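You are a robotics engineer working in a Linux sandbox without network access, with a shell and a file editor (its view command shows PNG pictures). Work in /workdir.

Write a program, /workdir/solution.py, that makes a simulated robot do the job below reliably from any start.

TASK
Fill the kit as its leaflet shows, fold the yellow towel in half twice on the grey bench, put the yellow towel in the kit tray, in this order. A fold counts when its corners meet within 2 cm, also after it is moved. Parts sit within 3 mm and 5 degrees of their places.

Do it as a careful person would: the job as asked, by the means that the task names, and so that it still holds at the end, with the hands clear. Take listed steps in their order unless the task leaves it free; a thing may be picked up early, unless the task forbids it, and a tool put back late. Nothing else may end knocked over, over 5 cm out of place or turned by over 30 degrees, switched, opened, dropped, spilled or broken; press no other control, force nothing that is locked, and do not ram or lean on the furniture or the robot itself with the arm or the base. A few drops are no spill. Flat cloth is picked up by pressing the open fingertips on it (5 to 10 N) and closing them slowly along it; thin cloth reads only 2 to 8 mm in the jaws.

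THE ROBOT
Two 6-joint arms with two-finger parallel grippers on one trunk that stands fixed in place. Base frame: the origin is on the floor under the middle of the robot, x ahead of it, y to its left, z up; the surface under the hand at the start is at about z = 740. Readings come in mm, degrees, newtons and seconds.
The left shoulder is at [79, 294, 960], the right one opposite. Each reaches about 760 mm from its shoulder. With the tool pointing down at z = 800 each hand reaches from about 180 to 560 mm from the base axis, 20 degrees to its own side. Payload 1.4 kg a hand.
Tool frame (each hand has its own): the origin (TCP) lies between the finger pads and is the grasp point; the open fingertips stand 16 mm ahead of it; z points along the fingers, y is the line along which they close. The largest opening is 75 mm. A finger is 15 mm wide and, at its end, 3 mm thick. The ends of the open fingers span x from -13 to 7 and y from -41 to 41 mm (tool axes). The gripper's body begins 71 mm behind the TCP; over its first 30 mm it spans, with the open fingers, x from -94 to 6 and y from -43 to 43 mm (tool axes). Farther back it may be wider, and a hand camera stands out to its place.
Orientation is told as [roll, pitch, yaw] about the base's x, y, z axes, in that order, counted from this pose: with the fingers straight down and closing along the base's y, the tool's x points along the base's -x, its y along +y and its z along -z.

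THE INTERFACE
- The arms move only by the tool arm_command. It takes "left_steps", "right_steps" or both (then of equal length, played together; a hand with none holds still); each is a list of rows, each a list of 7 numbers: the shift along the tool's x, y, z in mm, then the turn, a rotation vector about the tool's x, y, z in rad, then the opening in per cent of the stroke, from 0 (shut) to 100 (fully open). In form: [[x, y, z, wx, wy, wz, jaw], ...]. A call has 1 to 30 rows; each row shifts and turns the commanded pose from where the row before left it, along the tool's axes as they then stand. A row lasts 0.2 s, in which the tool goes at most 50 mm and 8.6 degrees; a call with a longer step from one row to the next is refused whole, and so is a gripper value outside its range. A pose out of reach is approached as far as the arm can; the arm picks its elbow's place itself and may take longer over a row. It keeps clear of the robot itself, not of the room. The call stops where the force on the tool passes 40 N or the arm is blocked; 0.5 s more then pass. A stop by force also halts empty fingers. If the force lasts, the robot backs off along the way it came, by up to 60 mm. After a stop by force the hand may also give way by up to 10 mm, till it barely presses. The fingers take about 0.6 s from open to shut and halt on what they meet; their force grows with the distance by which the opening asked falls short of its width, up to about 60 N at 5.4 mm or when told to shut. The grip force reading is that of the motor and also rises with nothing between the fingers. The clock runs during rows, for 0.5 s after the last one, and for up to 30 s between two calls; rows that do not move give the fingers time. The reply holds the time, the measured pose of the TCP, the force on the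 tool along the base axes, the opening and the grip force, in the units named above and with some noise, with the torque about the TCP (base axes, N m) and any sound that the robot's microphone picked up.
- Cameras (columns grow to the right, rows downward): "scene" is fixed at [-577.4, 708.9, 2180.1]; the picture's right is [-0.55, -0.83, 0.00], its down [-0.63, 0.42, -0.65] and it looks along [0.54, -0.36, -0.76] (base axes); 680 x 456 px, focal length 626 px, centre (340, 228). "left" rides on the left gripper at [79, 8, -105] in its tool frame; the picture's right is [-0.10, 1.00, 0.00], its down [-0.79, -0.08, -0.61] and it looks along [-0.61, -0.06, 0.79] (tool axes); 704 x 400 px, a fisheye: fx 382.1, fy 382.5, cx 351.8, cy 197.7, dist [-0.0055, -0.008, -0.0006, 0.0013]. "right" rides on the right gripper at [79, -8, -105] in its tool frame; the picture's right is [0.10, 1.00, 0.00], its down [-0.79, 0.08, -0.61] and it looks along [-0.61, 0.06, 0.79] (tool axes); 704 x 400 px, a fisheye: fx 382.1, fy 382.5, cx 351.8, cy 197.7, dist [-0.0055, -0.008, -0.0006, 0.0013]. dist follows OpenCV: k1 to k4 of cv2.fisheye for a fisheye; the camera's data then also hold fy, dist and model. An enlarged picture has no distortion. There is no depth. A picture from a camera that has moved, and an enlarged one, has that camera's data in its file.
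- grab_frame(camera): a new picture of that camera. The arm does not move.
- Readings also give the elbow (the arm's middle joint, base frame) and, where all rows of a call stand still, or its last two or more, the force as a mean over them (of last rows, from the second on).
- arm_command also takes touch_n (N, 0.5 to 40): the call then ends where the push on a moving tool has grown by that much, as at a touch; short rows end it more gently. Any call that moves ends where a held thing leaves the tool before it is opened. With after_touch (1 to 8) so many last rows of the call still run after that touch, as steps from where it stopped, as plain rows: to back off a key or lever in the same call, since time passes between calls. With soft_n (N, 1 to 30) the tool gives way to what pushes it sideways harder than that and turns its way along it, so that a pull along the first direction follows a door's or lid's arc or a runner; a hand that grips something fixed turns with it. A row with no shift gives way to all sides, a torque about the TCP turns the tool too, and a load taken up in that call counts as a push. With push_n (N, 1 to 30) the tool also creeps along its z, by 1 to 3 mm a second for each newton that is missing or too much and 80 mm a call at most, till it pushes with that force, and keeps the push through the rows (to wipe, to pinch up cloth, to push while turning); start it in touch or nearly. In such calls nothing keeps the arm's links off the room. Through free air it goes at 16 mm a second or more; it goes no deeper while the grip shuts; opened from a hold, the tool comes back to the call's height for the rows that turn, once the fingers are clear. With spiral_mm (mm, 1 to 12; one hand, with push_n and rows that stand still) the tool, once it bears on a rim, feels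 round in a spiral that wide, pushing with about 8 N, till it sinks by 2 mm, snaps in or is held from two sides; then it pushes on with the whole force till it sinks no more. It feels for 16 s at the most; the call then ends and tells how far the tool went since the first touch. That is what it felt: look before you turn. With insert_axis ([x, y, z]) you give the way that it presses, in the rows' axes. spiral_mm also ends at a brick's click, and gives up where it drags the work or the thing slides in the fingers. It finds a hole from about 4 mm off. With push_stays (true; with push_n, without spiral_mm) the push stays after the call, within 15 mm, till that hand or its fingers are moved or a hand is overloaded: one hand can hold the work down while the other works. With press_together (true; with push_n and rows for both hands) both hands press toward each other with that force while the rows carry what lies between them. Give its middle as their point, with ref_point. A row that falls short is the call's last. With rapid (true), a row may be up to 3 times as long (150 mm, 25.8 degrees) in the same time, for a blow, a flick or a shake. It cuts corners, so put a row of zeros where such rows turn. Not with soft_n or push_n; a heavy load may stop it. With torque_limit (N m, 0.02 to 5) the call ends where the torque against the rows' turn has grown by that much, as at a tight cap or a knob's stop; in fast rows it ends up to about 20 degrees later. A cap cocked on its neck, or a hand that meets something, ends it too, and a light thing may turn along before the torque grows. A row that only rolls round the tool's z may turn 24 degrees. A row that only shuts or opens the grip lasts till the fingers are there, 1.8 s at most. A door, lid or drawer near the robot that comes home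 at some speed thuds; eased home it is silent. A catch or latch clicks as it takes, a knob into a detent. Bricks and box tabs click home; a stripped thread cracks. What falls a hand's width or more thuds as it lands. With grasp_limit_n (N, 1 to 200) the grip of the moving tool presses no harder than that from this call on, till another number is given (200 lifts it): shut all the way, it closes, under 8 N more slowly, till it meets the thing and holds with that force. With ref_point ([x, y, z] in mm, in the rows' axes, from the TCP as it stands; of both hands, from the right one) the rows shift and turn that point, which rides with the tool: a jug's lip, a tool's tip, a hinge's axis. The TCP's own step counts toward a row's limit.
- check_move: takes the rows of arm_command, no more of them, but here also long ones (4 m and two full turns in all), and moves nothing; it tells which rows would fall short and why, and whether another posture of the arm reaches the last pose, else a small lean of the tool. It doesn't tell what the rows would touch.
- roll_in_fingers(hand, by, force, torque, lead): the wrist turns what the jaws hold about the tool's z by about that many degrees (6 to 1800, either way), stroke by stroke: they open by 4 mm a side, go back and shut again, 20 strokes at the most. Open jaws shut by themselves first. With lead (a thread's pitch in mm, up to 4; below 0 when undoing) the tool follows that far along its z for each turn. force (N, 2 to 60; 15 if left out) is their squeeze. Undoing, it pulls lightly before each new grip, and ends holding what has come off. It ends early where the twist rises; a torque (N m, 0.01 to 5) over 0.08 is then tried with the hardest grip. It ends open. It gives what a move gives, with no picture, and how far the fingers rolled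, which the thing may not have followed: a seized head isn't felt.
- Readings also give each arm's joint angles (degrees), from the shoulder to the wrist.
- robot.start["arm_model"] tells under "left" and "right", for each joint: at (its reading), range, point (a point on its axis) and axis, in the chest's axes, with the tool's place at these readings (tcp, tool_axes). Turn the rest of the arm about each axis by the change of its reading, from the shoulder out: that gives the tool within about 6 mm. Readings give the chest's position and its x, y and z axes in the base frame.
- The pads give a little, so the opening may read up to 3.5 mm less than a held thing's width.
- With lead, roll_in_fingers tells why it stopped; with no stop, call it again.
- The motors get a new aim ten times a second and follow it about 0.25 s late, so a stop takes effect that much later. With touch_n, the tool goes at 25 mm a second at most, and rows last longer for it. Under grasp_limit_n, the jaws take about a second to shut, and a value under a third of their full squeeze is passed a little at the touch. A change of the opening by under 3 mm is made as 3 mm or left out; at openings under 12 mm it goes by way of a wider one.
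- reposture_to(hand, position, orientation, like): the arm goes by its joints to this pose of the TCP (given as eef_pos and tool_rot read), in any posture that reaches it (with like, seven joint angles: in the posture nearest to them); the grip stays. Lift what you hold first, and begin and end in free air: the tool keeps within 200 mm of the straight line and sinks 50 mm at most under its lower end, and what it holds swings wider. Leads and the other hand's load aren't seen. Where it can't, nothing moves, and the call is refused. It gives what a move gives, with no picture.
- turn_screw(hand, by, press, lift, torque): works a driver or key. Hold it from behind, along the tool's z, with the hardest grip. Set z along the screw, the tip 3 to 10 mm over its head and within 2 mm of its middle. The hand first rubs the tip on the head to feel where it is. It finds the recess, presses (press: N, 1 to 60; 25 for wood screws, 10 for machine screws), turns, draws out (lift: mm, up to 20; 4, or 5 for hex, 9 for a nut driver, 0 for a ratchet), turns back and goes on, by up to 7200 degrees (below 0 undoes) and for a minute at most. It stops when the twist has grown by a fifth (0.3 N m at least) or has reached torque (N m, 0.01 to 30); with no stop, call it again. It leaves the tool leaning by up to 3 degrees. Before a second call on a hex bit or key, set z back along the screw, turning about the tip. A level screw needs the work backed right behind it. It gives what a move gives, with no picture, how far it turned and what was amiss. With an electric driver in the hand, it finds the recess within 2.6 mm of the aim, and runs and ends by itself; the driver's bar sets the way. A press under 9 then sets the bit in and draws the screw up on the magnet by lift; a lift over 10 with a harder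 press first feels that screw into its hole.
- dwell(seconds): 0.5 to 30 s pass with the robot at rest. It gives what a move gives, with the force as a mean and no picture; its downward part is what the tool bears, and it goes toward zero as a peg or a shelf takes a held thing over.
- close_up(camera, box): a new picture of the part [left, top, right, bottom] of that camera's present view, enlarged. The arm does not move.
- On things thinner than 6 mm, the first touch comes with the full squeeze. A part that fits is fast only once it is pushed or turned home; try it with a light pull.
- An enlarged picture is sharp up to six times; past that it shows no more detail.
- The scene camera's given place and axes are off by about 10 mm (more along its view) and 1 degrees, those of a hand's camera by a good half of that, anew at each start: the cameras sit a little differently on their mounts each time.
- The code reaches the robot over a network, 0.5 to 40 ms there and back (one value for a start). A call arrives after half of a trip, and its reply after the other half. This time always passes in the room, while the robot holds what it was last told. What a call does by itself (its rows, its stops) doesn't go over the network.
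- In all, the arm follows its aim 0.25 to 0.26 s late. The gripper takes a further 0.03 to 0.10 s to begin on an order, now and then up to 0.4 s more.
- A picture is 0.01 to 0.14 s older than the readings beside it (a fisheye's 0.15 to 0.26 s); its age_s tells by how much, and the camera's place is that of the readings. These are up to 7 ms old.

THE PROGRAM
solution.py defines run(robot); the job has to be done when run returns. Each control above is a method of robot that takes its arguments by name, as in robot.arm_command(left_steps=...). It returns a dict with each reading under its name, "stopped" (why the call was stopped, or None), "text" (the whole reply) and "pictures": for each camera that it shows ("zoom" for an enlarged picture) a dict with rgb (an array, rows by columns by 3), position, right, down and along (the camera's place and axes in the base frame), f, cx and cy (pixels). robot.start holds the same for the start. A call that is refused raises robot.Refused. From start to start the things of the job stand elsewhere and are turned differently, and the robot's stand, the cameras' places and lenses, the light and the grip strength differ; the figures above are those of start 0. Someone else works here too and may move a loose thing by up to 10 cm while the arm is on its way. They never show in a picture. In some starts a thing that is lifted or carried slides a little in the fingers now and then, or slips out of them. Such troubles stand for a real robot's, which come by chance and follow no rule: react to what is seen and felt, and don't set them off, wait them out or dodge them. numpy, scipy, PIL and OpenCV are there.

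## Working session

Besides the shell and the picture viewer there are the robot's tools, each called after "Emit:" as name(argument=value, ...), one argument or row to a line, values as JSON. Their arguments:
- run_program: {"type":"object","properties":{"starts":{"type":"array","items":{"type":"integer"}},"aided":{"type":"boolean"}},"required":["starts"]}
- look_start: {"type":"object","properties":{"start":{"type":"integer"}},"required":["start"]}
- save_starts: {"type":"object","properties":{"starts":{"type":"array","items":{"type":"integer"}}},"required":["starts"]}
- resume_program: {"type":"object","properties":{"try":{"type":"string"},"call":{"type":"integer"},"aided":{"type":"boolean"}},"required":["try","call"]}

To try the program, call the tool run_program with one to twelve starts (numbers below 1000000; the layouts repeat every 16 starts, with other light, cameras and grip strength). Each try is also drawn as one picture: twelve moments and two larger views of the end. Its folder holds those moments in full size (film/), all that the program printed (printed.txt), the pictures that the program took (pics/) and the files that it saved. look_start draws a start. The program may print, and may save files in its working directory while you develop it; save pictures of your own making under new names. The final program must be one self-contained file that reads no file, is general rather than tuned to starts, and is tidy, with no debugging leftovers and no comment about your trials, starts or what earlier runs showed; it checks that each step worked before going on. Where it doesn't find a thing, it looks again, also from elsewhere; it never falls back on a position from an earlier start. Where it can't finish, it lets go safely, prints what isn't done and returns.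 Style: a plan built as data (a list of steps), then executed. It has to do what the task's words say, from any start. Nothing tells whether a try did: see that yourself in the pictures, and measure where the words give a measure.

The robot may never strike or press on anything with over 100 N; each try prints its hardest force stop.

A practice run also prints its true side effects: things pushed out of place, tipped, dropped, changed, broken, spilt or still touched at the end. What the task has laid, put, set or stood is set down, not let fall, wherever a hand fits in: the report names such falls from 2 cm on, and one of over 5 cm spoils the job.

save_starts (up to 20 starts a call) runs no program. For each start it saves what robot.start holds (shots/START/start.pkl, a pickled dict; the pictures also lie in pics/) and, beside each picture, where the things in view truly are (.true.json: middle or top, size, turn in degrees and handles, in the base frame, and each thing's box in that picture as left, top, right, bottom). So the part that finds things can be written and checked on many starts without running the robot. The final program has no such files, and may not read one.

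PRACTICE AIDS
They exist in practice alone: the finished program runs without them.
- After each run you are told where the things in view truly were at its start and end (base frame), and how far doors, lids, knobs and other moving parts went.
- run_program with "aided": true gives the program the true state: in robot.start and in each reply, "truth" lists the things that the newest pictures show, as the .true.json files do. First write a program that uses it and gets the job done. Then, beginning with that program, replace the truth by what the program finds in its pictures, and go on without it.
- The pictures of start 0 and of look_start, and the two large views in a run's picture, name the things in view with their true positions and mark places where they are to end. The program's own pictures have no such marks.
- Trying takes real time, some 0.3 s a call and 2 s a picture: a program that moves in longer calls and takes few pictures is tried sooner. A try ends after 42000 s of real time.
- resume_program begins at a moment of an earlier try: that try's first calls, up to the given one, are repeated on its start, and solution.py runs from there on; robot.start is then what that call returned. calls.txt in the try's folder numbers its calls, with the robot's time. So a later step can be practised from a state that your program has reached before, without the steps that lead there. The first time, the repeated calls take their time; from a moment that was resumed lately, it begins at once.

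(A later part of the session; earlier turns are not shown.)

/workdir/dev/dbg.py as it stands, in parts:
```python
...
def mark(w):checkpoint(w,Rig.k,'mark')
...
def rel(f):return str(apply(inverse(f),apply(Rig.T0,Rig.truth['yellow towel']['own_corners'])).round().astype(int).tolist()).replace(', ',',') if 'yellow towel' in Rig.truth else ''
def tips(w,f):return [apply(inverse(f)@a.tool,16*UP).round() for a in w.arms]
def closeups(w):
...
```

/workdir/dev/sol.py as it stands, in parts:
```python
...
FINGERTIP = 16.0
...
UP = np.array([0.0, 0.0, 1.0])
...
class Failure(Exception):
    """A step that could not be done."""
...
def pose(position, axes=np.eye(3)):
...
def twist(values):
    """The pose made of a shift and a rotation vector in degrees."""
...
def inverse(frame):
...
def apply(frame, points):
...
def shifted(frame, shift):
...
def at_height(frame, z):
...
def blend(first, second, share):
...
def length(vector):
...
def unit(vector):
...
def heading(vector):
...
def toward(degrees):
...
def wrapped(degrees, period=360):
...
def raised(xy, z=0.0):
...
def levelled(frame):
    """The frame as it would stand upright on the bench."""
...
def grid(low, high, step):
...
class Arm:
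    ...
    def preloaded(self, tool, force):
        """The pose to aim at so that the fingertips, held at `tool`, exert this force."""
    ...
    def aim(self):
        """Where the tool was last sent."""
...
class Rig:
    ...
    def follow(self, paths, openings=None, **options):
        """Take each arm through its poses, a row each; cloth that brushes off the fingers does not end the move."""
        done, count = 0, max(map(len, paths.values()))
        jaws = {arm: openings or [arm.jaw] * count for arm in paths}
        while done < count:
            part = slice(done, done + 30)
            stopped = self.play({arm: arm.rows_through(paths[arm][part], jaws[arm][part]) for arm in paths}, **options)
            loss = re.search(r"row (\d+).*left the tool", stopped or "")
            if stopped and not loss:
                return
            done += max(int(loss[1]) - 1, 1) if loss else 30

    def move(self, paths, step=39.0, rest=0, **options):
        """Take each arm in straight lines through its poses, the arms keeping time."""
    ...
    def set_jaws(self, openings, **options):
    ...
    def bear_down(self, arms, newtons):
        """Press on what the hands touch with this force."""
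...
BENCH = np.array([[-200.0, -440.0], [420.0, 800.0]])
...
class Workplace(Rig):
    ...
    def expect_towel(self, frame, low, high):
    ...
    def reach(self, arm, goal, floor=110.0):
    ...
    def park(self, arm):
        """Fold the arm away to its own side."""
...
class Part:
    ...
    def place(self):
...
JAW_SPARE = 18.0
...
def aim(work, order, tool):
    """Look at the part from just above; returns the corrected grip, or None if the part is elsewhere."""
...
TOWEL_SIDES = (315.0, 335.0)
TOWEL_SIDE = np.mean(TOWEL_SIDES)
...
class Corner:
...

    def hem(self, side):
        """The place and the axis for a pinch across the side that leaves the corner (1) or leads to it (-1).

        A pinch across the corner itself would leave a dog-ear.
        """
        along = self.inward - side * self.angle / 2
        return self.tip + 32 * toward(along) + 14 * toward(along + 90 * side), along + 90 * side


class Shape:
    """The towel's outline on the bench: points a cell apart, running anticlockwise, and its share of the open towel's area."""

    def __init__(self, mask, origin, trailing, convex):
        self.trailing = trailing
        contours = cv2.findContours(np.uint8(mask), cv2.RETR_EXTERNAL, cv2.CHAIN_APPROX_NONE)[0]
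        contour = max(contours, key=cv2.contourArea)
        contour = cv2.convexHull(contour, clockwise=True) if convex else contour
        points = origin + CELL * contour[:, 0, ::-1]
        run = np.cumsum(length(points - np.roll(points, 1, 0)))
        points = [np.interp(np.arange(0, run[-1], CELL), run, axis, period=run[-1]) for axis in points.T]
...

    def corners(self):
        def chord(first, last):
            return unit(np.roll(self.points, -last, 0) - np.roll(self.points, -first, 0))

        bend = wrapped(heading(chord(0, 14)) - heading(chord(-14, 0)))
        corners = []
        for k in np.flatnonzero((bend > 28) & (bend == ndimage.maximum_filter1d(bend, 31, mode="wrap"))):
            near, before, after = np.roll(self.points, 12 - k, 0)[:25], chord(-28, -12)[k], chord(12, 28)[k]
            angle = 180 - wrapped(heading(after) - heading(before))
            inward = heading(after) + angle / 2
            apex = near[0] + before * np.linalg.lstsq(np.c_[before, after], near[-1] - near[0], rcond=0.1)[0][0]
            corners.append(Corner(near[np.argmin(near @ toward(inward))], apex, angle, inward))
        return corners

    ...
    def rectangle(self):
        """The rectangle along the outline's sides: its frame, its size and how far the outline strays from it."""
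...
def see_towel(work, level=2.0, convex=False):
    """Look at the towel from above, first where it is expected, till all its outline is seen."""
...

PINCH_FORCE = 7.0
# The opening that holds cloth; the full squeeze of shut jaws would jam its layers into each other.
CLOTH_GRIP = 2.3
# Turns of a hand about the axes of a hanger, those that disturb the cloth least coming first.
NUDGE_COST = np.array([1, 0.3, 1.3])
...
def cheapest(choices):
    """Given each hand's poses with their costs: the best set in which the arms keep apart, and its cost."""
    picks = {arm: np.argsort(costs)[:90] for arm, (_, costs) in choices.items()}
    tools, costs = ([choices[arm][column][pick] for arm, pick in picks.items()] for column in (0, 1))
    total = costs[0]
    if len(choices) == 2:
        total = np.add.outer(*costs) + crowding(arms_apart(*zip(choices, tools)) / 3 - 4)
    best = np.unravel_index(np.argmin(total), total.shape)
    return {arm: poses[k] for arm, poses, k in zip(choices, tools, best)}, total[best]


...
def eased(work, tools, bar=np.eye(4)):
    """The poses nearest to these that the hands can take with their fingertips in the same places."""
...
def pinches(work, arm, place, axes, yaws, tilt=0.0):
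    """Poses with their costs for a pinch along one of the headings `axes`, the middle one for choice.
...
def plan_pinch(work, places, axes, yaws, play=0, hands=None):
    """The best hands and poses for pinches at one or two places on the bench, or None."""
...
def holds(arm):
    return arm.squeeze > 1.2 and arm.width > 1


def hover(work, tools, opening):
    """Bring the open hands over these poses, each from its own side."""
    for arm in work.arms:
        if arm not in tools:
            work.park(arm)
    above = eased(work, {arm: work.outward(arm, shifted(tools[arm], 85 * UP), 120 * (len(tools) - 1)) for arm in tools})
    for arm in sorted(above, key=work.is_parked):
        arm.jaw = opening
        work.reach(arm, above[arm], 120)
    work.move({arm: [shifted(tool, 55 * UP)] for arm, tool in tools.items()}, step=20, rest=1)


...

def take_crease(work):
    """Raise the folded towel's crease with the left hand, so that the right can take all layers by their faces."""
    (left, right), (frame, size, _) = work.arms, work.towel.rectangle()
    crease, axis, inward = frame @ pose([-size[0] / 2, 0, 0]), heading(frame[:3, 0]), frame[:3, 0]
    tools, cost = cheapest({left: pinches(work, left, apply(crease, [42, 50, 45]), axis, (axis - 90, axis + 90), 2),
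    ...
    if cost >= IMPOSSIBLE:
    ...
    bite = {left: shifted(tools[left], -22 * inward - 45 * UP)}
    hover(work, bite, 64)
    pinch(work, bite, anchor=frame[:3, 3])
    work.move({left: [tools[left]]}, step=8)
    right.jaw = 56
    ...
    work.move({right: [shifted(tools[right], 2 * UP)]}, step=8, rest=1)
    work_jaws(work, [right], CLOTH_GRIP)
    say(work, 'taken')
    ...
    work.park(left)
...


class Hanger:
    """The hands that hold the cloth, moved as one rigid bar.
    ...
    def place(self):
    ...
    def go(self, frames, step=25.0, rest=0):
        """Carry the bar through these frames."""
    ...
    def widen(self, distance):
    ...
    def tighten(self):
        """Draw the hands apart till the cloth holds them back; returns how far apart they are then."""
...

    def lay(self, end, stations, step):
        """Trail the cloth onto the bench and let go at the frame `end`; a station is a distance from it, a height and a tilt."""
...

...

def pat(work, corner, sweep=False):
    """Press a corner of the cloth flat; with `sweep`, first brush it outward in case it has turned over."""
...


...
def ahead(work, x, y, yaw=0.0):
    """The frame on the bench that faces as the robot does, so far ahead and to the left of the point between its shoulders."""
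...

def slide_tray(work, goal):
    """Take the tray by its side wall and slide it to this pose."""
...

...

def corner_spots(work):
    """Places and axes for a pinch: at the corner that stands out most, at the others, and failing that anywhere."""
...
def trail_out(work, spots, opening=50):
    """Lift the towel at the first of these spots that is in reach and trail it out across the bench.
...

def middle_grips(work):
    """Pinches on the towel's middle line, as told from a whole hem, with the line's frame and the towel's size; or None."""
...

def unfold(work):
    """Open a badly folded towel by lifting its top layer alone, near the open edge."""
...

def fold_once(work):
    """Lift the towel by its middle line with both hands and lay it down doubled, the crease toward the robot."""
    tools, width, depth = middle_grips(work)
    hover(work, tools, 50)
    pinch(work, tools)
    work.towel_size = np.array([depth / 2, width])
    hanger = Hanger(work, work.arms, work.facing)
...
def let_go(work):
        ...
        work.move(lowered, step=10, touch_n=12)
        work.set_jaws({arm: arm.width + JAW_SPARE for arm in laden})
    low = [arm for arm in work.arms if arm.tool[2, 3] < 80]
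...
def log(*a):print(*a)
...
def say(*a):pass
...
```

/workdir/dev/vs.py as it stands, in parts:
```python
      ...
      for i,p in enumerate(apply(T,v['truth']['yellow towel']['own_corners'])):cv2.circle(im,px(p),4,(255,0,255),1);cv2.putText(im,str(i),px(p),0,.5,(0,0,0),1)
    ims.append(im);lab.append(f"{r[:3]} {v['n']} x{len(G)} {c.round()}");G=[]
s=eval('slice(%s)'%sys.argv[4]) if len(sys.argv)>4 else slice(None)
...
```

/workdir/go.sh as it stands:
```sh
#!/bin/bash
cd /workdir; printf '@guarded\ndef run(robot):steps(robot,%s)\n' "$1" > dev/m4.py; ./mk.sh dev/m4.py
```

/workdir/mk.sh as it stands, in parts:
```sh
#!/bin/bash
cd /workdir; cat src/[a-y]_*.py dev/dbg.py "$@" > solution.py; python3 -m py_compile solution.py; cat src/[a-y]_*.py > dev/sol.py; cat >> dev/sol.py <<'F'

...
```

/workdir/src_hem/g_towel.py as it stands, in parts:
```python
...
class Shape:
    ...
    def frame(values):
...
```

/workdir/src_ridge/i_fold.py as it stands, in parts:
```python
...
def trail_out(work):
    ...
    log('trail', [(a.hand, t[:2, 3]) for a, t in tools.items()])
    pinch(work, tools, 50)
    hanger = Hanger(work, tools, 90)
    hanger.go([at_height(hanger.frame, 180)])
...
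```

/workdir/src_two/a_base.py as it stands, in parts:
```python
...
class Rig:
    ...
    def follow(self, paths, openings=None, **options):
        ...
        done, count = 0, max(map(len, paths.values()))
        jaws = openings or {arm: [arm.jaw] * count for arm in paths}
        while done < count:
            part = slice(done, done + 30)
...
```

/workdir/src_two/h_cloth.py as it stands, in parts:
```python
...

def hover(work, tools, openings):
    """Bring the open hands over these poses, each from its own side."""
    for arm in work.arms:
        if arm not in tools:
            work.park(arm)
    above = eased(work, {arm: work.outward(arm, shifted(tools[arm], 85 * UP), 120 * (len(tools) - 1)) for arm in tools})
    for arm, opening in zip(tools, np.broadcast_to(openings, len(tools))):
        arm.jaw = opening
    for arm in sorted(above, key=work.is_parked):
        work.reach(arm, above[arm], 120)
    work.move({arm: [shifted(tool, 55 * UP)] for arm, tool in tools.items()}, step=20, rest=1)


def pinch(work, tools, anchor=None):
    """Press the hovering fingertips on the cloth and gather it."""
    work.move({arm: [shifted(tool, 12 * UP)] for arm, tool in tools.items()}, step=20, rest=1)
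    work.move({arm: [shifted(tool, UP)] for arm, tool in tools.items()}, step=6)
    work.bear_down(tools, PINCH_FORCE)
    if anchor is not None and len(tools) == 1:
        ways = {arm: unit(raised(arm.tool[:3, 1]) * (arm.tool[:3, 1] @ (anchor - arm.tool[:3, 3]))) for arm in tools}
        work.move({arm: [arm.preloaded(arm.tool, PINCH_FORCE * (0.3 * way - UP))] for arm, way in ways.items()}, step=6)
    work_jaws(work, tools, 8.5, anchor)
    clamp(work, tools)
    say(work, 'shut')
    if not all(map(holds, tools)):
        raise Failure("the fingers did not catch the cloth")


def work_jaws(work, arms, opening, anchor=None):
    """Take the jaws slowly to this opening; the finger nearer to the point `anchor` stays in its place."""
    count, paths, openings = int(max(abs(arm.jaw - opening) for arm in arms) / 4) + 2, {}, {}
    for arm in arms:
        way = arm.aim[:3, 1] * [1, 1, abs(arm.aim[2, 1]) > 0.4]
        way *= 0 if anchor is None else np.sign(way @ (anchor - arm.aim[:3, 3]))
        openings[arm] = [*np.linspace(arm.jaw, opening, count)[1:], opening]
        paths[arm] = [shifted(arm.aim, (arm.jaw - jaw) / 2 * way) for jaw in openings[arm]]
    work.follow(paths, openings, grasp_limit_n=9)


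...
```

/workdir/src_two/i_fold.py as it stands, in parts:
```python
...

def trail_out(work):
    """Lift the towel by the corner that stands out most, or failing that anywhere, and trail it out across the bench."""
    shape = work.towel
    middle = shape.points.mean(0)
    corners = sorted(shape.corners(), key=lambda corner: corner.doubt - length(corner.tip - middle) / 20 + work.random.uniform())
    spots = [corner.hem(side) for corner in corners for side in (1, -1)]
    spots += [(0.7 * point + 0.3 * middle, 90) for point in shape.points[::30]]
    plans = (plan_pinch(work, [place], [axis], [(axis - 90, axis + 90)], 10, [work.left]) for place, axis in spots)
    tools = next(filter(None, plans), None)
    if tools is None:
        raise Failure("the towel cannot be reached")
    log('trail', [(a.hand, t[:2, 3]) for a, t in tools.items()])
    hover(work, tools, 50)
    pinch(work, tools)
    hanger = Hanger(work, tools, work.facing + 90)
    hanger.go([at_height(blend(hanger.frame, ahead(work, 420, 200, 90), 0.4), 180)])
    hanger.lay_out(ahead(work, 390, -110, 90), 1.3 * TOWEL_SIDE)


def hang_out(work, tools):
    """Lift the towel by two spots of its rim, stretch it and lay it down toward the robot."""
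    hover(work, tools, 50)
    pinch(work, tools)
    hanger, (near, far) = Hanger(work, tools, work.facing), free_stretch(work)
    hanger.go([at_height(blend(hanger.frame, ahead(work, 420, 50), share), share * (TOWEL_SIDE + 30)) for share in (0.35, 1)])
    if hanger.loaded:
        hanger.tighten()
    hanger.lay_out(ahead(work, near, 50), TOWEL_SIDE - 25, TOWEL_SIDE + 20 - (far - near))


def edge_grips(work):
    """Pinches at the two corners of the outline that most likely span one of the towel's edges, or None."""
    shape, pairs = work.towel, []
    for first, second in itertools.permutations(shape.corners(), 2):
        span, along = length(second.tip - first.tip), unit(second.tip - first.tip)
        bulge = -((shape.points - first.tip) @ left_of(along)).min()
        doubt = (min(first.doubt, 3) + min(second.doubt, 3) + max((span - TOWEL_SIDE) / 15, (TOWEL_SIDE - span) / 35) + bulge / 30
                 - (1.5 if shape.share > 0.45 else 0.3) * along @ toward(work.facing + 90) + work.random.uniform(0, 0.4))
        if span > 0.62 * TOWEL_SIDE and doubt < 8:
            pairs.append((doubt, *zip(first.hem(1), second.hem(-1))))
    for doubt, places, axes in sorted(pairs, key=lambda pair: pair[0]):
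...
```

```bash
cd /workdir && python3 sm.py ^131 && cd dev && cat > vs0.py <<'EOF'
import sys
src=open('vs.py').read().replace("ims.append(im);lab.append(f\"{r[:3]} {v['n']} x{len(G)} {c.round()}\");G=[]","ims.append(im);lab.append(f\"{r} {c.round()}\");break")
exec(src)
EOF
python3 vs0.py ^131 4 0.8
```

```text
131_start0 .26 T .37 H292 .49 H270 .18 T .32 .89 T .59 T .51 H253 .53 H217 .68 H277 <<414:towel does not lie open yet>> .96 <<431:fingers did not catch the cloth>> <<458:towel is nowhere to be seen>> t1513
131_start1 .28 T .27 T .34 H204 .48 H341 .45 H286 .53 T .4 H306 .43 H266 .78 H266 .86 <<383:fingers did not catch the cloth>> .17 U T <<404:fingers did not catch the cloth>> .14 T .32 H288 .43 H176 .79 Ra Rb H256 STOP@487: .85 F1@520(170x301/41 e50,222) <<521:the towel's corners do not meet>> t1828
131_start10 .27 T .54 H233 .78 H232 .81 F1@351(168x316/4 e7,53) F2@380(163x164/7 e37) TRAY@416(164x166/10 e31) t1067
131_start11 .26 T .36 H264 .33 H182 .53 <<323:fingers did not catch the cloth>> .52 T .45 H249 .26 H215 .66 H236 .82 F1@440(166x316/4 e5,9) F2@470(162x156/19 e4,59) <<473:the towel's corners do not meet>> .23 U T .21 T .29 .72 H227 <<578:towel is nowhere to be seen>> t1891
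131_start12 .25 T .52 H248 .36 H269 <<257:towel is nowhere to be seen>> <<287:towel is nowhere to be seen>> <<311:towel is nowhere to be seen>> t658
131_start13 .27 T .52 H263 .66 H239 .93 H268 .83 F1@308(154x309/27 e15,121) <<309:the towel's corners do not meet>> .44 U <<319:fingers did not catch the cloth>> .45 T .22 T .43 H283 .55 H298 .4 H347 .64 T .11 T .28 H218 .06 T .31 H319 <<546:towel does not lie open yet>> t1899
131_start14 .24 T .46 H271 .28 T .58 .97 F1@301(157x337/4 e6,11) F2@331(165x173/15 e57) <<334:the towel's corners do not meet>> .26 U T .47 H271 .62 H267 .93 F1@429(153x332/7 e10,33) F2@459(174x162/8 e36) <<479:fingers did not catch the cloth>> F2@484(174x163/10 e34) TRAY@520(166x169/9 e38) t1818
131_start15 .27 T .48 H275 .2 T .18 T .35 H175 .55 T .47 H214 .91 F1@469(166x313/4 e14,26) F2@500(156x199/32 e50,103) <<503:the towel's corners do not meet>> .27 U T <<512:fingers did not catch the cloth>> .25 T .31 .29 H256 .41 H241 .59 H251 .88 T .36 H240 R .27 .49 H251 .74 F1@724(171x337/17 e22,63) <<725:the towel's corners do not meet>> t2355
131_start3 .27 T .38 .35 H347 .42 <<255:fingers did not catch the cloth>> .22 T .34 H256 .68 H248 Ra <<319:not get where they were sent>> Ra Ra .82 F1@352(165x313/14 e14,71) <<353:the towel's corners do not meet>> t1031
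131_start4 .29 T .4 H276 .81 H259 .85 F1@303(155x337/12 e6,16) R <<323:not get where they were sent>> F1@330(166x114/19 e3,16) <<331:the towel's corners do not meet>> .18 U T .35 H303 .51 <<384:fingers did not catch the cloth>> t1216
131_start6 .27 T .47 H255 .78 R <<301:not get where they were sent>> STOP@302: .36 T .38 H234 .46 H285 .54 H248 .84 F1@420(180x326/16 e41,72) <<421:the towel's corners do not meet>> .54 U <<433:fingers did not catch the cloth>> t1360
131_start7 .24 T .46 H307 .31 T .47 H300 .29 .58 T .37 H279 .46 <<345:fingers did not catch the cloth>> .45 T .45 H259 .6 H253 .79 F1@441(164x318/9 e13,33) F2@470(170x184/22 e26,42) <<473:the towel's corners do not meet>> .28 U T .53 H249 .63 H216 .8 H251 .78 F1@581(188x318/9 e57,88) <<582:the towel's corners do not meet>> t2084
```

View /workdir/dev/v.png

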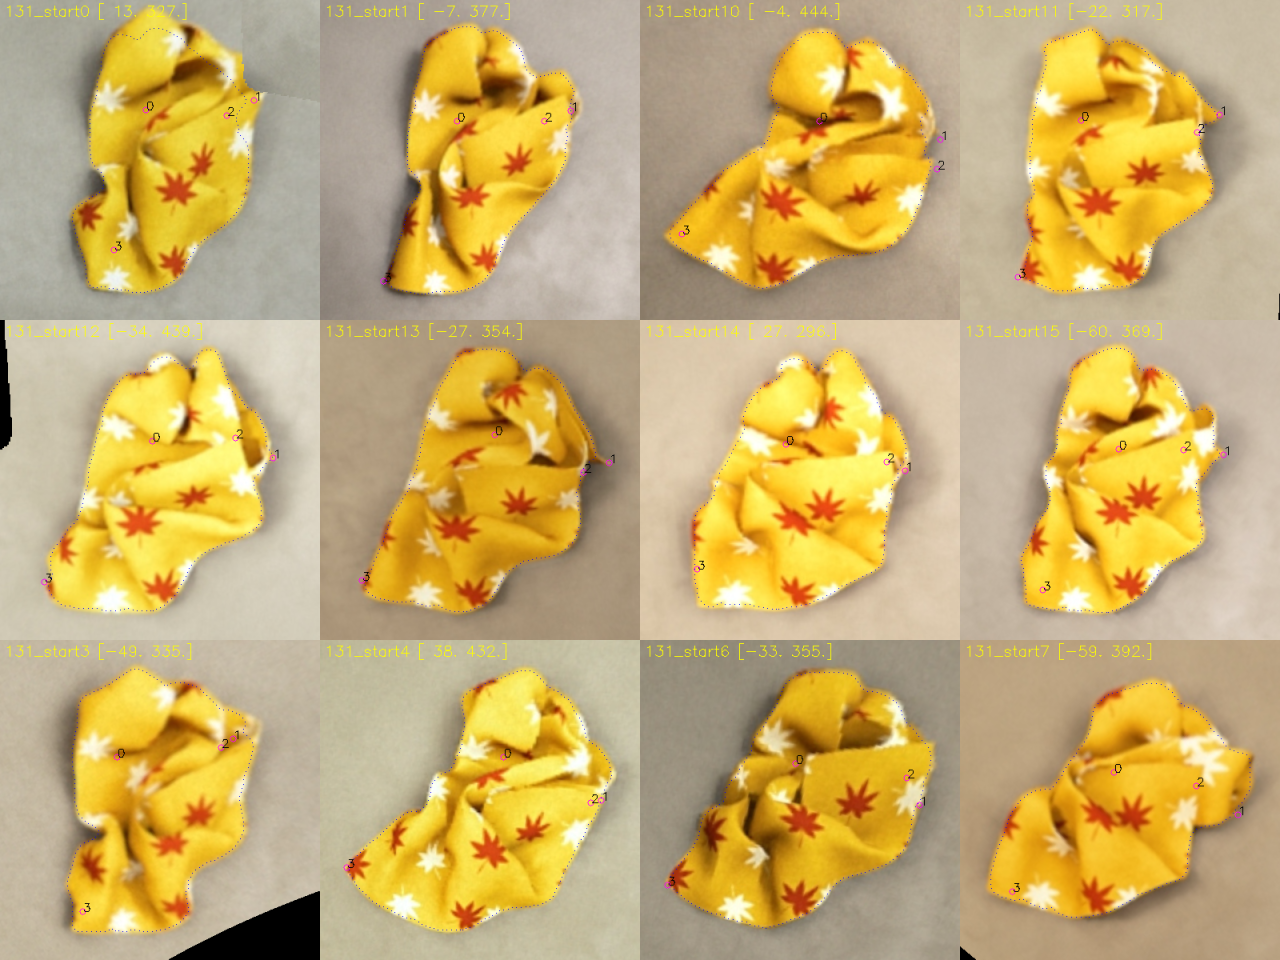

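```bash
cd /workdir/dev && python3 vs.py '^131_start(1|6|7)$' 7 0.56 0,35
```

```text
(no output)
```

View /workdir/dev/v.png

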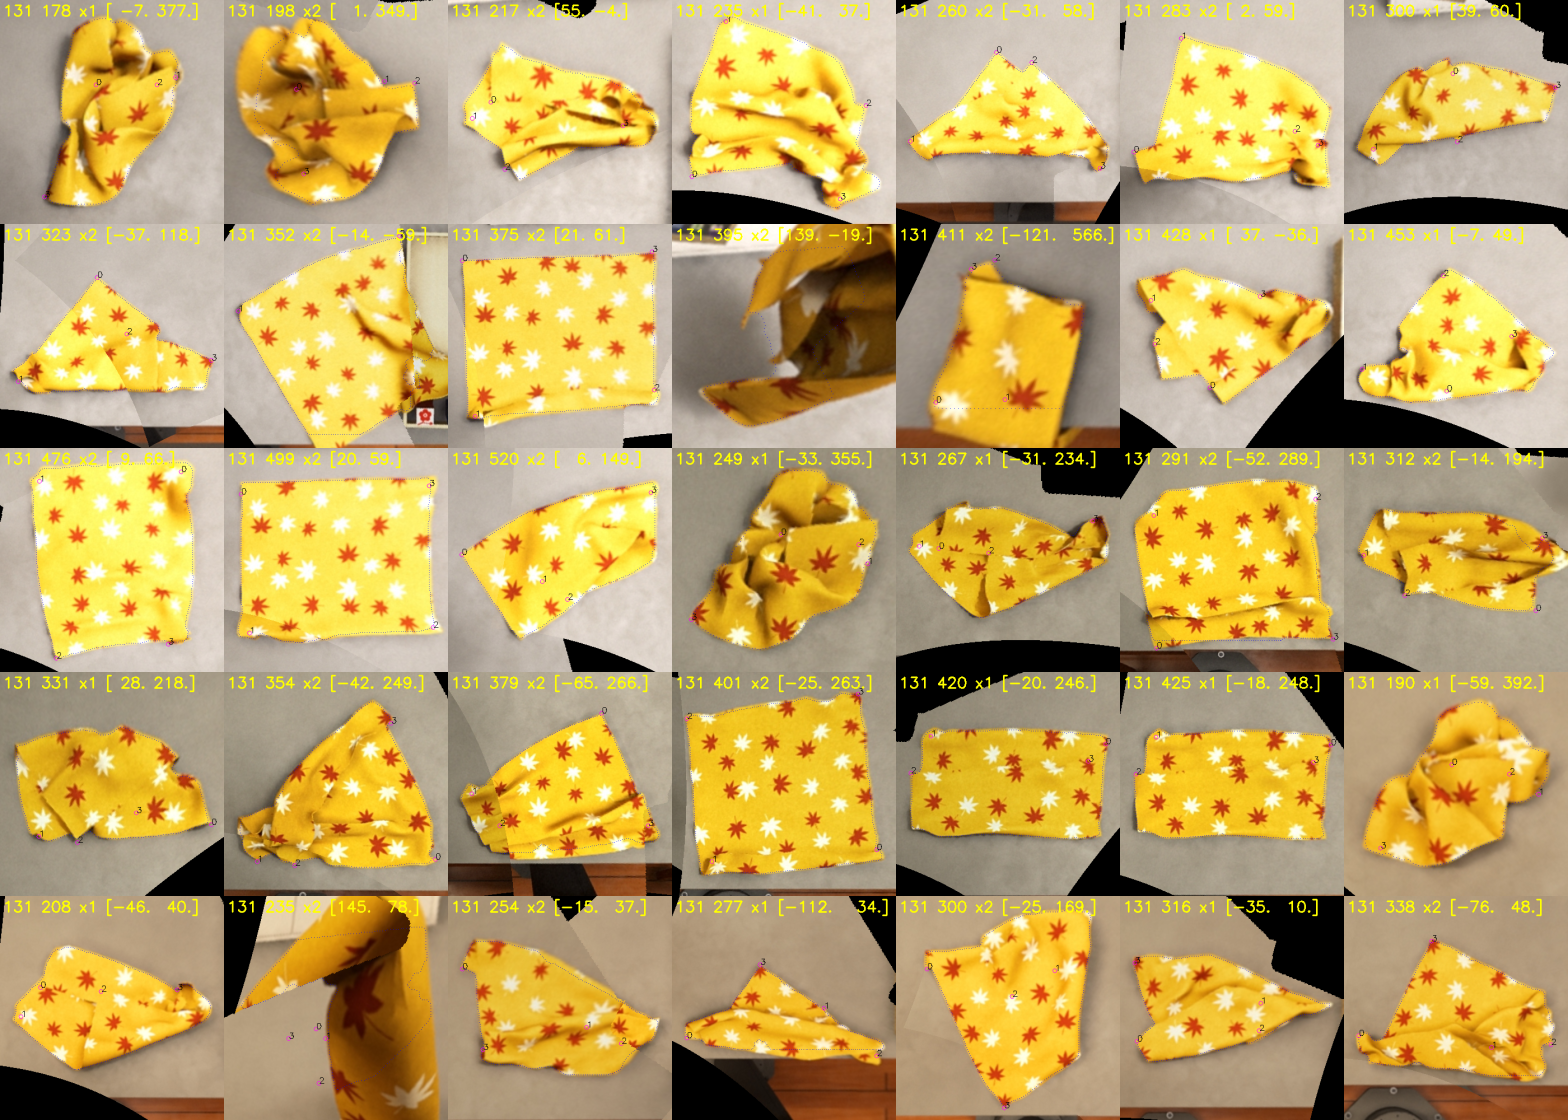

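```bash
cd /workdir && for r in 09 10 11 12; do grep -h " shut " runs/${r}*/out.txt | grep -oE " [0-9]\.[0-9]/[0-9.]+N" | shuf -n 30 --random-source=solution.py | tr -d '\n'; echo; done; grep -h " shut " runs/131*/out.txt | grep -oE " [0-9]\.[0-9]/[0-9.]+N" | shuf -n 30 --random-source=solution.py | tr -d '\n'; echo; cat dev/q2.py | head -40; ls runs/131_start7 runs/131_start1 | head -70 | tr '\n' ' '
```

```text
 2.5/60.6N 2.2/16.2N 2.5/4.0N 2.5/3.9N 2.5/3.8N 1.9/0.0N 2.5/3.2N 2.3/10.9N 6.5/3.7N 4.1/60.0N 5.2/7.0N 8.2/0.0N 5.0/13.0N 2.0/51.9N 2.3/12.6N 2.2/20.9N 7.4/8.1N 2.5/3.7N 4.4/2.9N 2.0/56.1N 2.5/3.8N 5.5/10.3N
 2.8/1.2N 9.2/6.5N 8.5/0.1N 2.3/59.1N 3.6/7.7N 2.3/54.9N 2.5/18.0N 2.9/13.9N 2.8/2.2N 2.5/52.8N 3.0/5.4N 6.3/6.1N 5.1/11.6N 2.8/15.6N 6.0/11.5N 2.4/53.8N 3.0/2.7N 2.3/59.2N 2.7/3.0N 2.3/51.2N 3.0/6.3N 2.7/45.8N 2.1/54.2N 2.0/0.1N 3.5/5.6N 2.0/0.1N 2.7/39.1N 4.3/6.2N 5.8/8.9N 3.7/7.7N
exec(open('q1.py').read().split('for A in')[0])
import json,glob
for s in range(16):
    for t in json.load(open(glob.glob(f'/workdir/shots/{s}/pics/*scene*.true.json')[0])):
        if isinstance(t,dict) and t['name']=='kit tray' and 'centre' in t:print(s,np.round(t['centre'][:2]),end='; ')
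print()
w.tray=shifted(w.tray,[0,-100,0])
for A in (-30,-40):
  for cx,cy in itertools.product((350,375,405),(15,-30,-80)):
    c=ahead(w,cx,cy,A);end=c@pose([-55,0,0])
    st=((170,149,0),(140,129,5),(89,67,20),(0,9,40))
    cs=[ec({a:f@h for a,h in H.items()},f) for f in [end@twist([x,0,z,0,-t,0]) for x,z,t in st]]
    P=apply(c,[[-65,0,0],[55,0,0]]);arms=w.arms
    t,cost=cheapest({a:pinches(w,a,p,A+90,(A,A+180)) for a,p in zip(arms,P)})
    H2={a:inverse(c@pose([0,0,0],yawed(90)))@x for a,x in t.items()};end=ahead(w,340,-90,45)
    c2=[ec({a:f@h for a,h in H2.items()},f) for f in [end@twist([x,0,z,0,-t,0]) for x,z,t in st]]
    print(A,cx,cy,cs,round(cost),d(t),c2)
runs/131_start1: calls.txt cp158.pkl cp162.pkl cp17.pkl cp174.pkl cp194.pkl cp213.pkl cp232.pkl cp254.pkl cp277.pkl cp298.pkl cp318.pkl cp342.pkl cp369.pkl cp376.pkl cp385.pkl cp406.pkl cp426.pkl cp449.pkl cp471.pkl cp491.pkl cp5.pkl cp500.pkl cp515.pkl cp522.pkl cp81.pkl cp9.pkl film film.png out.txt pics printed.txt solution.py views.pkl  runs/131_start7: calls.txt cp12.pkl cp169.pkl cp174.pkl cp187.pkl cp205.pkl cp21.pkl cp228.pkl cp250.pkl cp273.pkl cp293.pkl cp314.pkl cp332.pkl cp349.pkl cp370.pkl cp393.pkl cp416.pkl cp422.pkl cp438.pkl cp443.pkl cp466.pkl cp474.pkl cp492.pkl cp511.pkl cp533.pkl cp553.pkl cp561.pkl cp578.pkl cp583.pkl cp7.pkl cp79.pkl film film.png 
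```

```bash
cd /workdir && cat dev/q1.py | head -20; grep -h -E " (shut|hung|laid) " runs/1[23]*/out.txt | grep -oE " [0-9.]+/[0-9.]+N" | awk -F/ '{f=$2+0; w=$1+0; if(w<3.3){k=sprintf("%.1f",w); n[k]++; if(f>30)h[k]++; if(f<1.2)l[k]++}} END{for(k in n)print k,n[k],h[k]+0,l[k]+0}' | sort -n | tr '\n' ';'; grep -n "def hand_points" -A12 src/f_kit.py; grep -n "def drawn_back" -A6 src/f_kit.py;  grep -n "def parts_room" -A10 src/f_kit.py
```

```text
from sol import *
import sol
sol.log=lambda *a:0
w=cp('126_start0',367)
print(free_stretch(w), apply(inverse(ahead(w,0,0)),[w.tray[:3,3],w.leaflet[0][:3,3],[-200,0,0]]), np.degrees(w.left.limits), np.degrees(w.right.limits))
def ec(tools,bar):
    t=eased(w,tools,bar);return round(max(gap(t[a],tools[a])[1]+100*(hand_room(w,a,t[a][None])[0]<=0) for a in t))
line=ahead(w,380,50)
T=plan_pinch(w,apply(line,[[0,-122,0],[0,122,0]]),[0,0],[(-90,90)]*2)
H={a:inverse(line)@t for a,t in T.items()}
d=lambda T:[(a.hand[0],round(heading(-t[:3,0])),round(-np.degrees(np.arcsin(t[2,0])))) for a,t in T.items()]
print(d(T))
for A in (0,20,30,40):
  for cx,cy in itertools.product((340,370),(0,60,120)):
    c=ahead(w,cx,cy,A);end=c@pose([-55,0,0])
    cs=[ec({a:f@h for a,h in H.items()},f) for f in [end@twist([x,0,z,0,-t,0]) for x,z,t in ((200,149,0),(89,67,20),(0,9,40))]]
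    P=apply(c,[[-65,0,0],[52,0,0]]);arms=(w.right,w.left) if A>0 else w.arms
    t,cost=cheapest({a:pinches(w,a,p,A+90,(A,A+180)) for a,p in zip(arms,P)})
    print(A,cx,cy,cs,round(cost),d(t))
1.1 2 0 2;1.3 2 0 2;1.7 2 0 2;1.8 2 0 1;1.9 3 1 2;2.0 22 9 10;2.1 23 16 7;2.2 28 15 1;2.3 96 65 8;2.4 39 21 9;2.5 80 20 2;2.6 27 3 0;2.7 80 20 3;2.8 28 0 2;2.9 19 1 0;3.0 20 0 0;3.1 14 0 0;3.2 5 0 0;9:def hand_points(arm, opening):
10-    """The hand's outline, with further points all along the fingers."""
11-    shares = np.array([0.1, 0.2, 0.35, 0.5, 0.75])[:, None, None]
12-    fingers = [hull[:4] + shares * (hull[4:] - hull[:4]) for hull in gripper_hulls(opening, 84)[:2]]
13-    return np.vstack([arm.outline(opening), *fingers[0], *fingers[1]])
14-
15-
16-def parts_room(work, points, but):
17-    """Distance of points from all parts but one."""
18-    room = np.full(points.shape[:-1], 500.0)
19-    for order, frame in known_frames(work, but).items():
20-        x, y, z = np.moveaxis(apply(inverse(frame), points), -1, 0)
21-        across = [np.hypot(x, y)] if order.kind == "jar" else [abs(x), abs(y)]
118:def drawn_back(tool, share=1.0):
119-    """The pose from which the hand goes in for this grip."""
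120-    return shifted(tool @ pose([0, 0, -24 * share]), 18 * share * UP)
121-
122-
123-def aim(work, order, tool):
124-    """Look at the part from just above; returns the corrected grip, or None if the part is elsewhere."""
16:def parts_room(work, points, but):
17-    """Distance of points from all parts but one."""
18-    room = np.full(points.shape[:-1], 500.0)
19-    for order, frame in known_frames(work, but).items():
20-        x, y, z = np.moveaxis(apply(inverse(frame), points), -1, 0)
21-        across = [np.hypot(x, y)] if order.kind == "jar" else [abs(x), abs(y)]
22-        along = np.maximum(z - PART_HEIGHT, -z)
23-        room = np.minimum(room, outside(*np.subtract(across, HALF_WIDTH[order.kind]), along))
24-    return room
25-
26-
```

```bash
cd /workdir && ./ed <<'EOF'
a=F('a')
a.rep('''        jaws = {arm: openings or [arm.jaw] * count for arm in paths}
''','''        jaws = openings or {arm: [arm.jaw] * count for arm in paths}
''')
g=F('g')
g.sub('''
    def hem(self, side):''','''

class Shape:''','')
g.rep('''    def corners(self):
''','''    def depth(self, points):
        """How far inside the outline each point lies."""
        return np.array([cv2.pointPolygonTest(np.float32(self.points), point, True) for point in points.tolist()])

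    def chords(self, inset):
        """Pairs of places along the trailing rim, those first that span the longest straight piece of it.

        Cloth that has hung and been trailed ends in its own hems on that side, never in a crease.
        """
        places = grid(self.points.min(0), self.points.max(0), 3).reshape(-1, 2)
        places, chords = places[self.depth(places) > inset], []
        for outward, slack in itertools.product(self.trailing + np.arange(-76, 77, 4), (12, 30, 60, 100) if len(places) else ()):
            rim = places[places @ toward(outward) > (places @ toward(outward)).max() - slack]
            ends = rim[np.argmax(rim @ toward(outward + np.array([-65, 65])).T, 0)]
            span, depths = length(ends[1] - ends[0]), self.depth(np.linspace(*ends, 20)) - inset
            if span > 105:
                chords.append((min(span, 840 - 2 * span) - 1.5 * depths.max() + depths.min(), ends))
        return [ends for _, ends in sorted(chords, key=lambda chord: -chord[0])]

    def corners(self):
''')
h=F('h')
h.sub('PINCH_FORCE = 7.0','# Turns of a hand','''PINCH_FORCE, PINCH_SPAN, PINCH_INSET = 7.0, 42.0, 33.0
''')
h.rep('/ 3 - 4)','/ 3 - 7)')
h.rep('arm.squeeze > 1.2 and arm.width > 1\n','arm.squeeze > 1.2 and arm.width > 1.5\n')
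h.sub('def hover(','def take_crease','''def hover(work, tools, openings):
    """Bring the open hands over these poses, each from its own side."""
    for arm in work.arms:
        if arm not in tools:
            work.park(arm)
    above = eased(work, {arm: work.outward(arm, shifted(tools[arm], 85 * UP), 120 * (len(tools) - 1)) for arm in tools})
    for arm, opening in zip(tools, np.broadcast_to(openings, len(tools))):
        arm.jaw = opening
    for arm in sorted(above, key=work.is_parked):
        work.reach(arm, above[arm], 120)
    work.move({arm: [shifted(tool, 55 * UP)] for arm, tool in tools.items()}, step=20, rest=1)


def pinch(work, tools, openings=PINCH_SPAN, anchor=None):
    """Press the open fingertips on the cloth and gather it into a ridge."""
    hover(work, tools, openings)
    work.move({arm: [shifted(tool, 12 * UP)] for arm, tool in tools.items()}, step=20, rest=1)
    work.move({arm: [shifted(tool, UP)] for arm, tool in tools.items()}, step=6)
    work.bear_down(tools, PINCH_FORCE)
    if anchor is not None:
        ways = {arm: unit(raised(arm.tool[:3, 1]) * (arm.tool[:3, 1] @ (anchor - arm.tool[:3, 3]))) for arm in tools}
        work.move({arm: [arm.preloaded(arm.tool, PINCH_FORCE * (0.3 * way - UP))] for arm, way in ways.items()}, step=6)
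    work_jaws(work, tools, 0, anchor)
    say(work, 'shut')


def work_jaws(work, arms, opening, anchor=None):
    """Take the jaws slowly to this opening; the finger nearer to the point `anchor` stays in its place."""
    count, paths, openings = int(max(abs(arm.jaw - opening) for arm in arms) / 4.4) + 1, {}, {}
    for arm in arms:
        way = arm.aim[:3, 1] * [1, 1, abs(arm.aim[2, 1]) > 0.4]
        way *= 0 if anchor is None else np.sign(way @ (anchor - arm.aim[:3, 3]))
        openings[arm] = [*np.linspace(arm.jaw, opening, count)[1:], opening, opening]
        paths[arm] = [shifted(arm.aim, (arm.jaw - jaw) / 2 * way) for jaw in openings[arm]]
    work.follow(paths, openings, grasp_limit_n=9)


''')
h.rep('''    hover(work, bite, 64)
    pinch(work, bite, anchor=frame[:3, 3])''','''    pinch(work, bite, 64, frame[:3, 3])''')
h.rep('work_jaws(work, [right], CLOTH_GRIP)','work_jaws(work, [right], 0)')
h.sub('    def lay(self, end','def pat(','''    def trail(self, end, stations, step):
        """Trail the cloth onto the bench toward the frame `end`; a station is a distance from it, a height and a tilt."""
        frames = [end @ twist([x, 0, z, 0, -tilt, 0]) for x, z, tilt in stations]
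        self.go(frames[:1], 22, 4)
        say(self.work, 'hung')
        self.go(frames[1:], step, 1)
        say(self.work, 'laid')
        self.work.expect_towel(end, [-50, -180], [stations[0][1] + 20, 180])

    def withdraw(self):
        """Rise from the cloth and feel that none of it has stayed between the fingers."""
        self.widen(90)
        self.go([at_height(levelled(self.frame), 110)])
        self.work.set_jaws({arm: 0 for arm in self.hands}, grasp_limit_n=200)
        say(self.work, 'free')
        if any(map(holds, self.hands)):
            raise Failure("the cloth clings to the fingers")

    def lay_out(self, end, hang, run):
        """Lay out cloth that hangs that far down over the distance `run`, and smooth out the pinched ridges."""
        tools = {arm: end @ hand for arm, hand in self.hands.items()}
        tools, cost = cheapest({arm: pinches(self.work, arm, raised(apply(tool, FINGERTIP * UP)),
                                          heading(tool[:3, 1]) + np.arange(-60, 61, 10), heading(tool[:3, 1]) - 90)
                             for arm, tool in tools.items()})
        log('release', round(cost), told(tools))
        self.hands = {arm: inverse(end) @ tool for arm, tool in tools.items()}
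        stations = [(run, hang + 30), (run - 30, hang - 10), (0.78 * hang, 0.75 * hang), (0.45 * hang, 0.45 * hang), (-8, 34)]
        self.trail(end, [(min(x, run), z, 0) for x, z in stations], 25)
        self.go([end @ pose([-6, 0, 18]), end @ pose(3 * UP)], 7)
        self.work.bear_down(self.hands, 4)
        work_jaws(self.work, self.hands, PINCH_SPAN + 12, apply(end, [hang, 0, 0]))
        say(self.work, 'open')
        self.go([end @ pose(45 * UP)], 12)
        self.withdraw()

    def double(self, end, hang, run, clearance):
        """Lift cloth by its middle till its halves hang together, and draw it down flat over the distance `run`.

        The ends brush the bench for a long way first, so that no corner is tucked under.
        """
        self.go([at_height(self.frame, z) for z in (60, hang + clearance + 12)], 15)
        self.trail(end, [(run, hang + clearance, 0), (run - 25, hang + clearance / 2 - 6, 0), (hang + 5, hang - 22, 5),
                         (0.75 * hang, 0.67 * hang, 12), (0.55 * hang, 0.42 * hang, 22), (42, 26, 35), (0, 9, 40)], 15)
        self.work.set_jaws({arm: 18 for arm in self.hands})
        self.go([end @ twist([-35, 0, 35, 0, -40, 0])], 12)
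        self.withdraw()


''')
i=F('i')
i.sub('def corner_spots','def middle_grips','''def trail_out(work):
    """Lift the towel by the corner that stands out most, or failing that anywhere, and trail it out across the bench.

    What only the right hand can reach is just brought over to the left one.
    """
    shape = work.towel
    middle = shape.points.mean(0)
    corners = sorted(shape.corners(), key=lambda corner: corner.doubt - length(corner.tip - middle) / 20 + work.random.uniform())
    spots = [(corner.tip, corner.inward) for corner in corners] + [(tip, heading(middle - tip)) for tip in shape.points[::30]]
    for arm, (tip, inward) in itertools.product(work.arms, spots):
        side = np.sign(wrapped(inward - work.facing))
        tools = plan_pinch(work, [tip + 46 * toward(inward)], [inward], [inward - 90 * side], 40, [arm])
        if tools:
            break
    else:
        raise Failure("the towel cannot be reached")
    log('trail', told(tools), tip, round(inward))
    pinch(work, tools)
    hanger, hang = Hanger(work, tools, inward), 1.28 * TOWEL_SIDE
    end = ahead(work, 370, -110, 90) if side > 0 else ahead(work, 430, 400, -105)
    hanger.go([at_height(blend(hanger.frame, end @ pose([hang, 0, 0]), 0.4), 180)])
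    hanger.lay_out(end, hang, hang + 50)


def hang_out(work, tools, inward):
    """Lift the towel by two spots of its rim, stretch it and lay it down again, toward the robot or away from it."""
    pinch(work, tools)
    hanger, hang = Hanger(work, tools, inward), TOWEL_SIDE - PINCH_INSET
    middle = ahead(work, open_ground(work), 40, 180 * (abs(wrapped(inward - work.facing)) > 90))
    hanger.go([at_height(blend(hanger.frame, middle, share), share * (hang + 60)) for share in (0.35, 1)])
    if hanger.loaded:
        hanger.tighten()
    hanger.lay_out(middle @ pose([TOWEL_SIDE / 2 - hang, 0, 0]), hang, hang + 50)


def rim_grips(work):
    """Pinches for both hands on the towel's trailing rim, with the heading from them into the cloth; or None."""
    for ends in work.towel.chords(PINCH_INSET)[:40]:
        inward = heading(ends[1] - ends[0]) + 90
        yaw = work.facing + wrapped(inward - work.facing, 180)
        tools = plan_pinch(work, ends, [inward - 35, inward + 35], [yaw, yaw], 30)
        if tools:
            log('pair', ends.round().ravel(), round(length(ends[1] - ends[0])), round(inward), told(tools))
            return tools, inward
    return None


''')
i.rep('''def slide_tray(''','''def open_ground(work):
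    """How far ahead the middle of the open towel has to lie, to be clear of the bench's edge."""
    return max(apply(inverse(ahead(work, 0, 0)), raised(BENCH[0]))[0] + 178, 360)


def slide_tray(''')
i.sub('def unfold','def fold_once','''def lies_open(work):
    _, size, stray = work.towel.rectangle()
    return stray < 12 and abs(np.sort(size) - TOWEL_SIDES).max() < 12


def spread_towel(work):
    """Lift the towel and lay it out again till it lies open."""
    for count in range(7):
        see_towel(work)
        if lies_open(work):
            return
        grips = work.towel.share > 0.32 and rim_grips(work)
        if grips:
            hang_out(work, *grips)
        else:
            trail_out(work)
        mark(work)
    raise Failure("the towel does not lie open yet")


''')
i.rep('''    hover(work, tools, 50)
    pinch(work, tools)
    work.towel_size''','''    pinch(work, tools, 50)
    work.towel_size''')
j=F('j')
j.rep('work.set_jaws({arm: arm.width + JAW_SPARE for arm in laden})','work.set_jaws({arm: arm.width + JAW_SPARE if work.towel is None else 60 for arm in laden})')
d=F('dev/dbg.py')
d.rep('def tips(w,f)','''def told(T):return T and [(a.hand[0],round(heading(t[:3,1])-90),round(-np.degrees(np.arcsin(t[2,0])))) for a,t in T.items()]
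def tips(w,f)''')
EOF
cat >> mk.sh <<'EOF'
grep '^def told' dev/dbg.py >> dev/sol.py
EOF
./go.sh 'fails=1,last=11' && cat dev/fake.py | head -30
```

```text
# offline kinematic stand-in: exec after sol.py
class Fake:
    class Refused(Exception):pass
    def __init__(s,w):s.w=w;s.tr=[];s.quiet=False;s.c={};s.c0={a:a.command for a in w.arms}
    def arm_command(s,**k):
        w=s.w;r={'stopped':None,'text':''};P={}
        n=max(len(k.get(a.hand+'_steps',[])) for a in w.arms)
        for a in w.arms:
            t=a.read_tool;c=s.c.setdefault(a,s.c0[a]);L=[]
            for row in k.get(a.hand+'_steps',[[0]*6+[a.jaw/.75]]*n):
                s.c[a]=c=c@pose(row[:3],turn(np.array(row[3:6])));t=c if apply(a.true_pose(c),16*UP)[2]>-4 else t;L.append(t)
            P[a]=a.true_pose(np.array(L))
            r[a.hand+'_eef_pos']=t[:3,3];r[a.hand+'_tool_rot']=Rotation.from_matrix(t[:3,:3]@FINGERS_DOWN).as_euler('xyz',degrees=True);r[a.hand+'_width']=max(row[6]*.75,4)
        ap=np.diag(arms_apart(*P.items())).min()
        s.tr.append(P)
        if not s.quiet:print(n,'apart %.0f'%ap,*[f"| {apply(P[a][-1],16*UP).round().astype(int)} j{np.degrees(a.angles_for(P[a][-1])[3:]).round().astype(int)} sl {a.slack(P[a]).min():.0f} rm {hand_room(w,a,P[a]).min():.0f}" for a in w.arms])
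        return r
def say(w,t,*a):print('--',t)
def rel(*a):return ''
def snap(*a):pass
def full(*a):pass
def C():return np.zeros(0)
SETTLE=[]
def lying_end(w,g,*a):return g
def see_towel(*a,**k):pass
def rect(w,c,yaw,size):
    cells=grid([-400,-500],[500,800],CELL);l=apply(inverse(pose(raised(c),yawed(yaw))),raised(cells))
    w.towel=Shape((abs(l[...,:2])<np.array(size)/2).all(-1),cells[0,0],False)
def tips(*a):return ''
def peek(*a):pass
```

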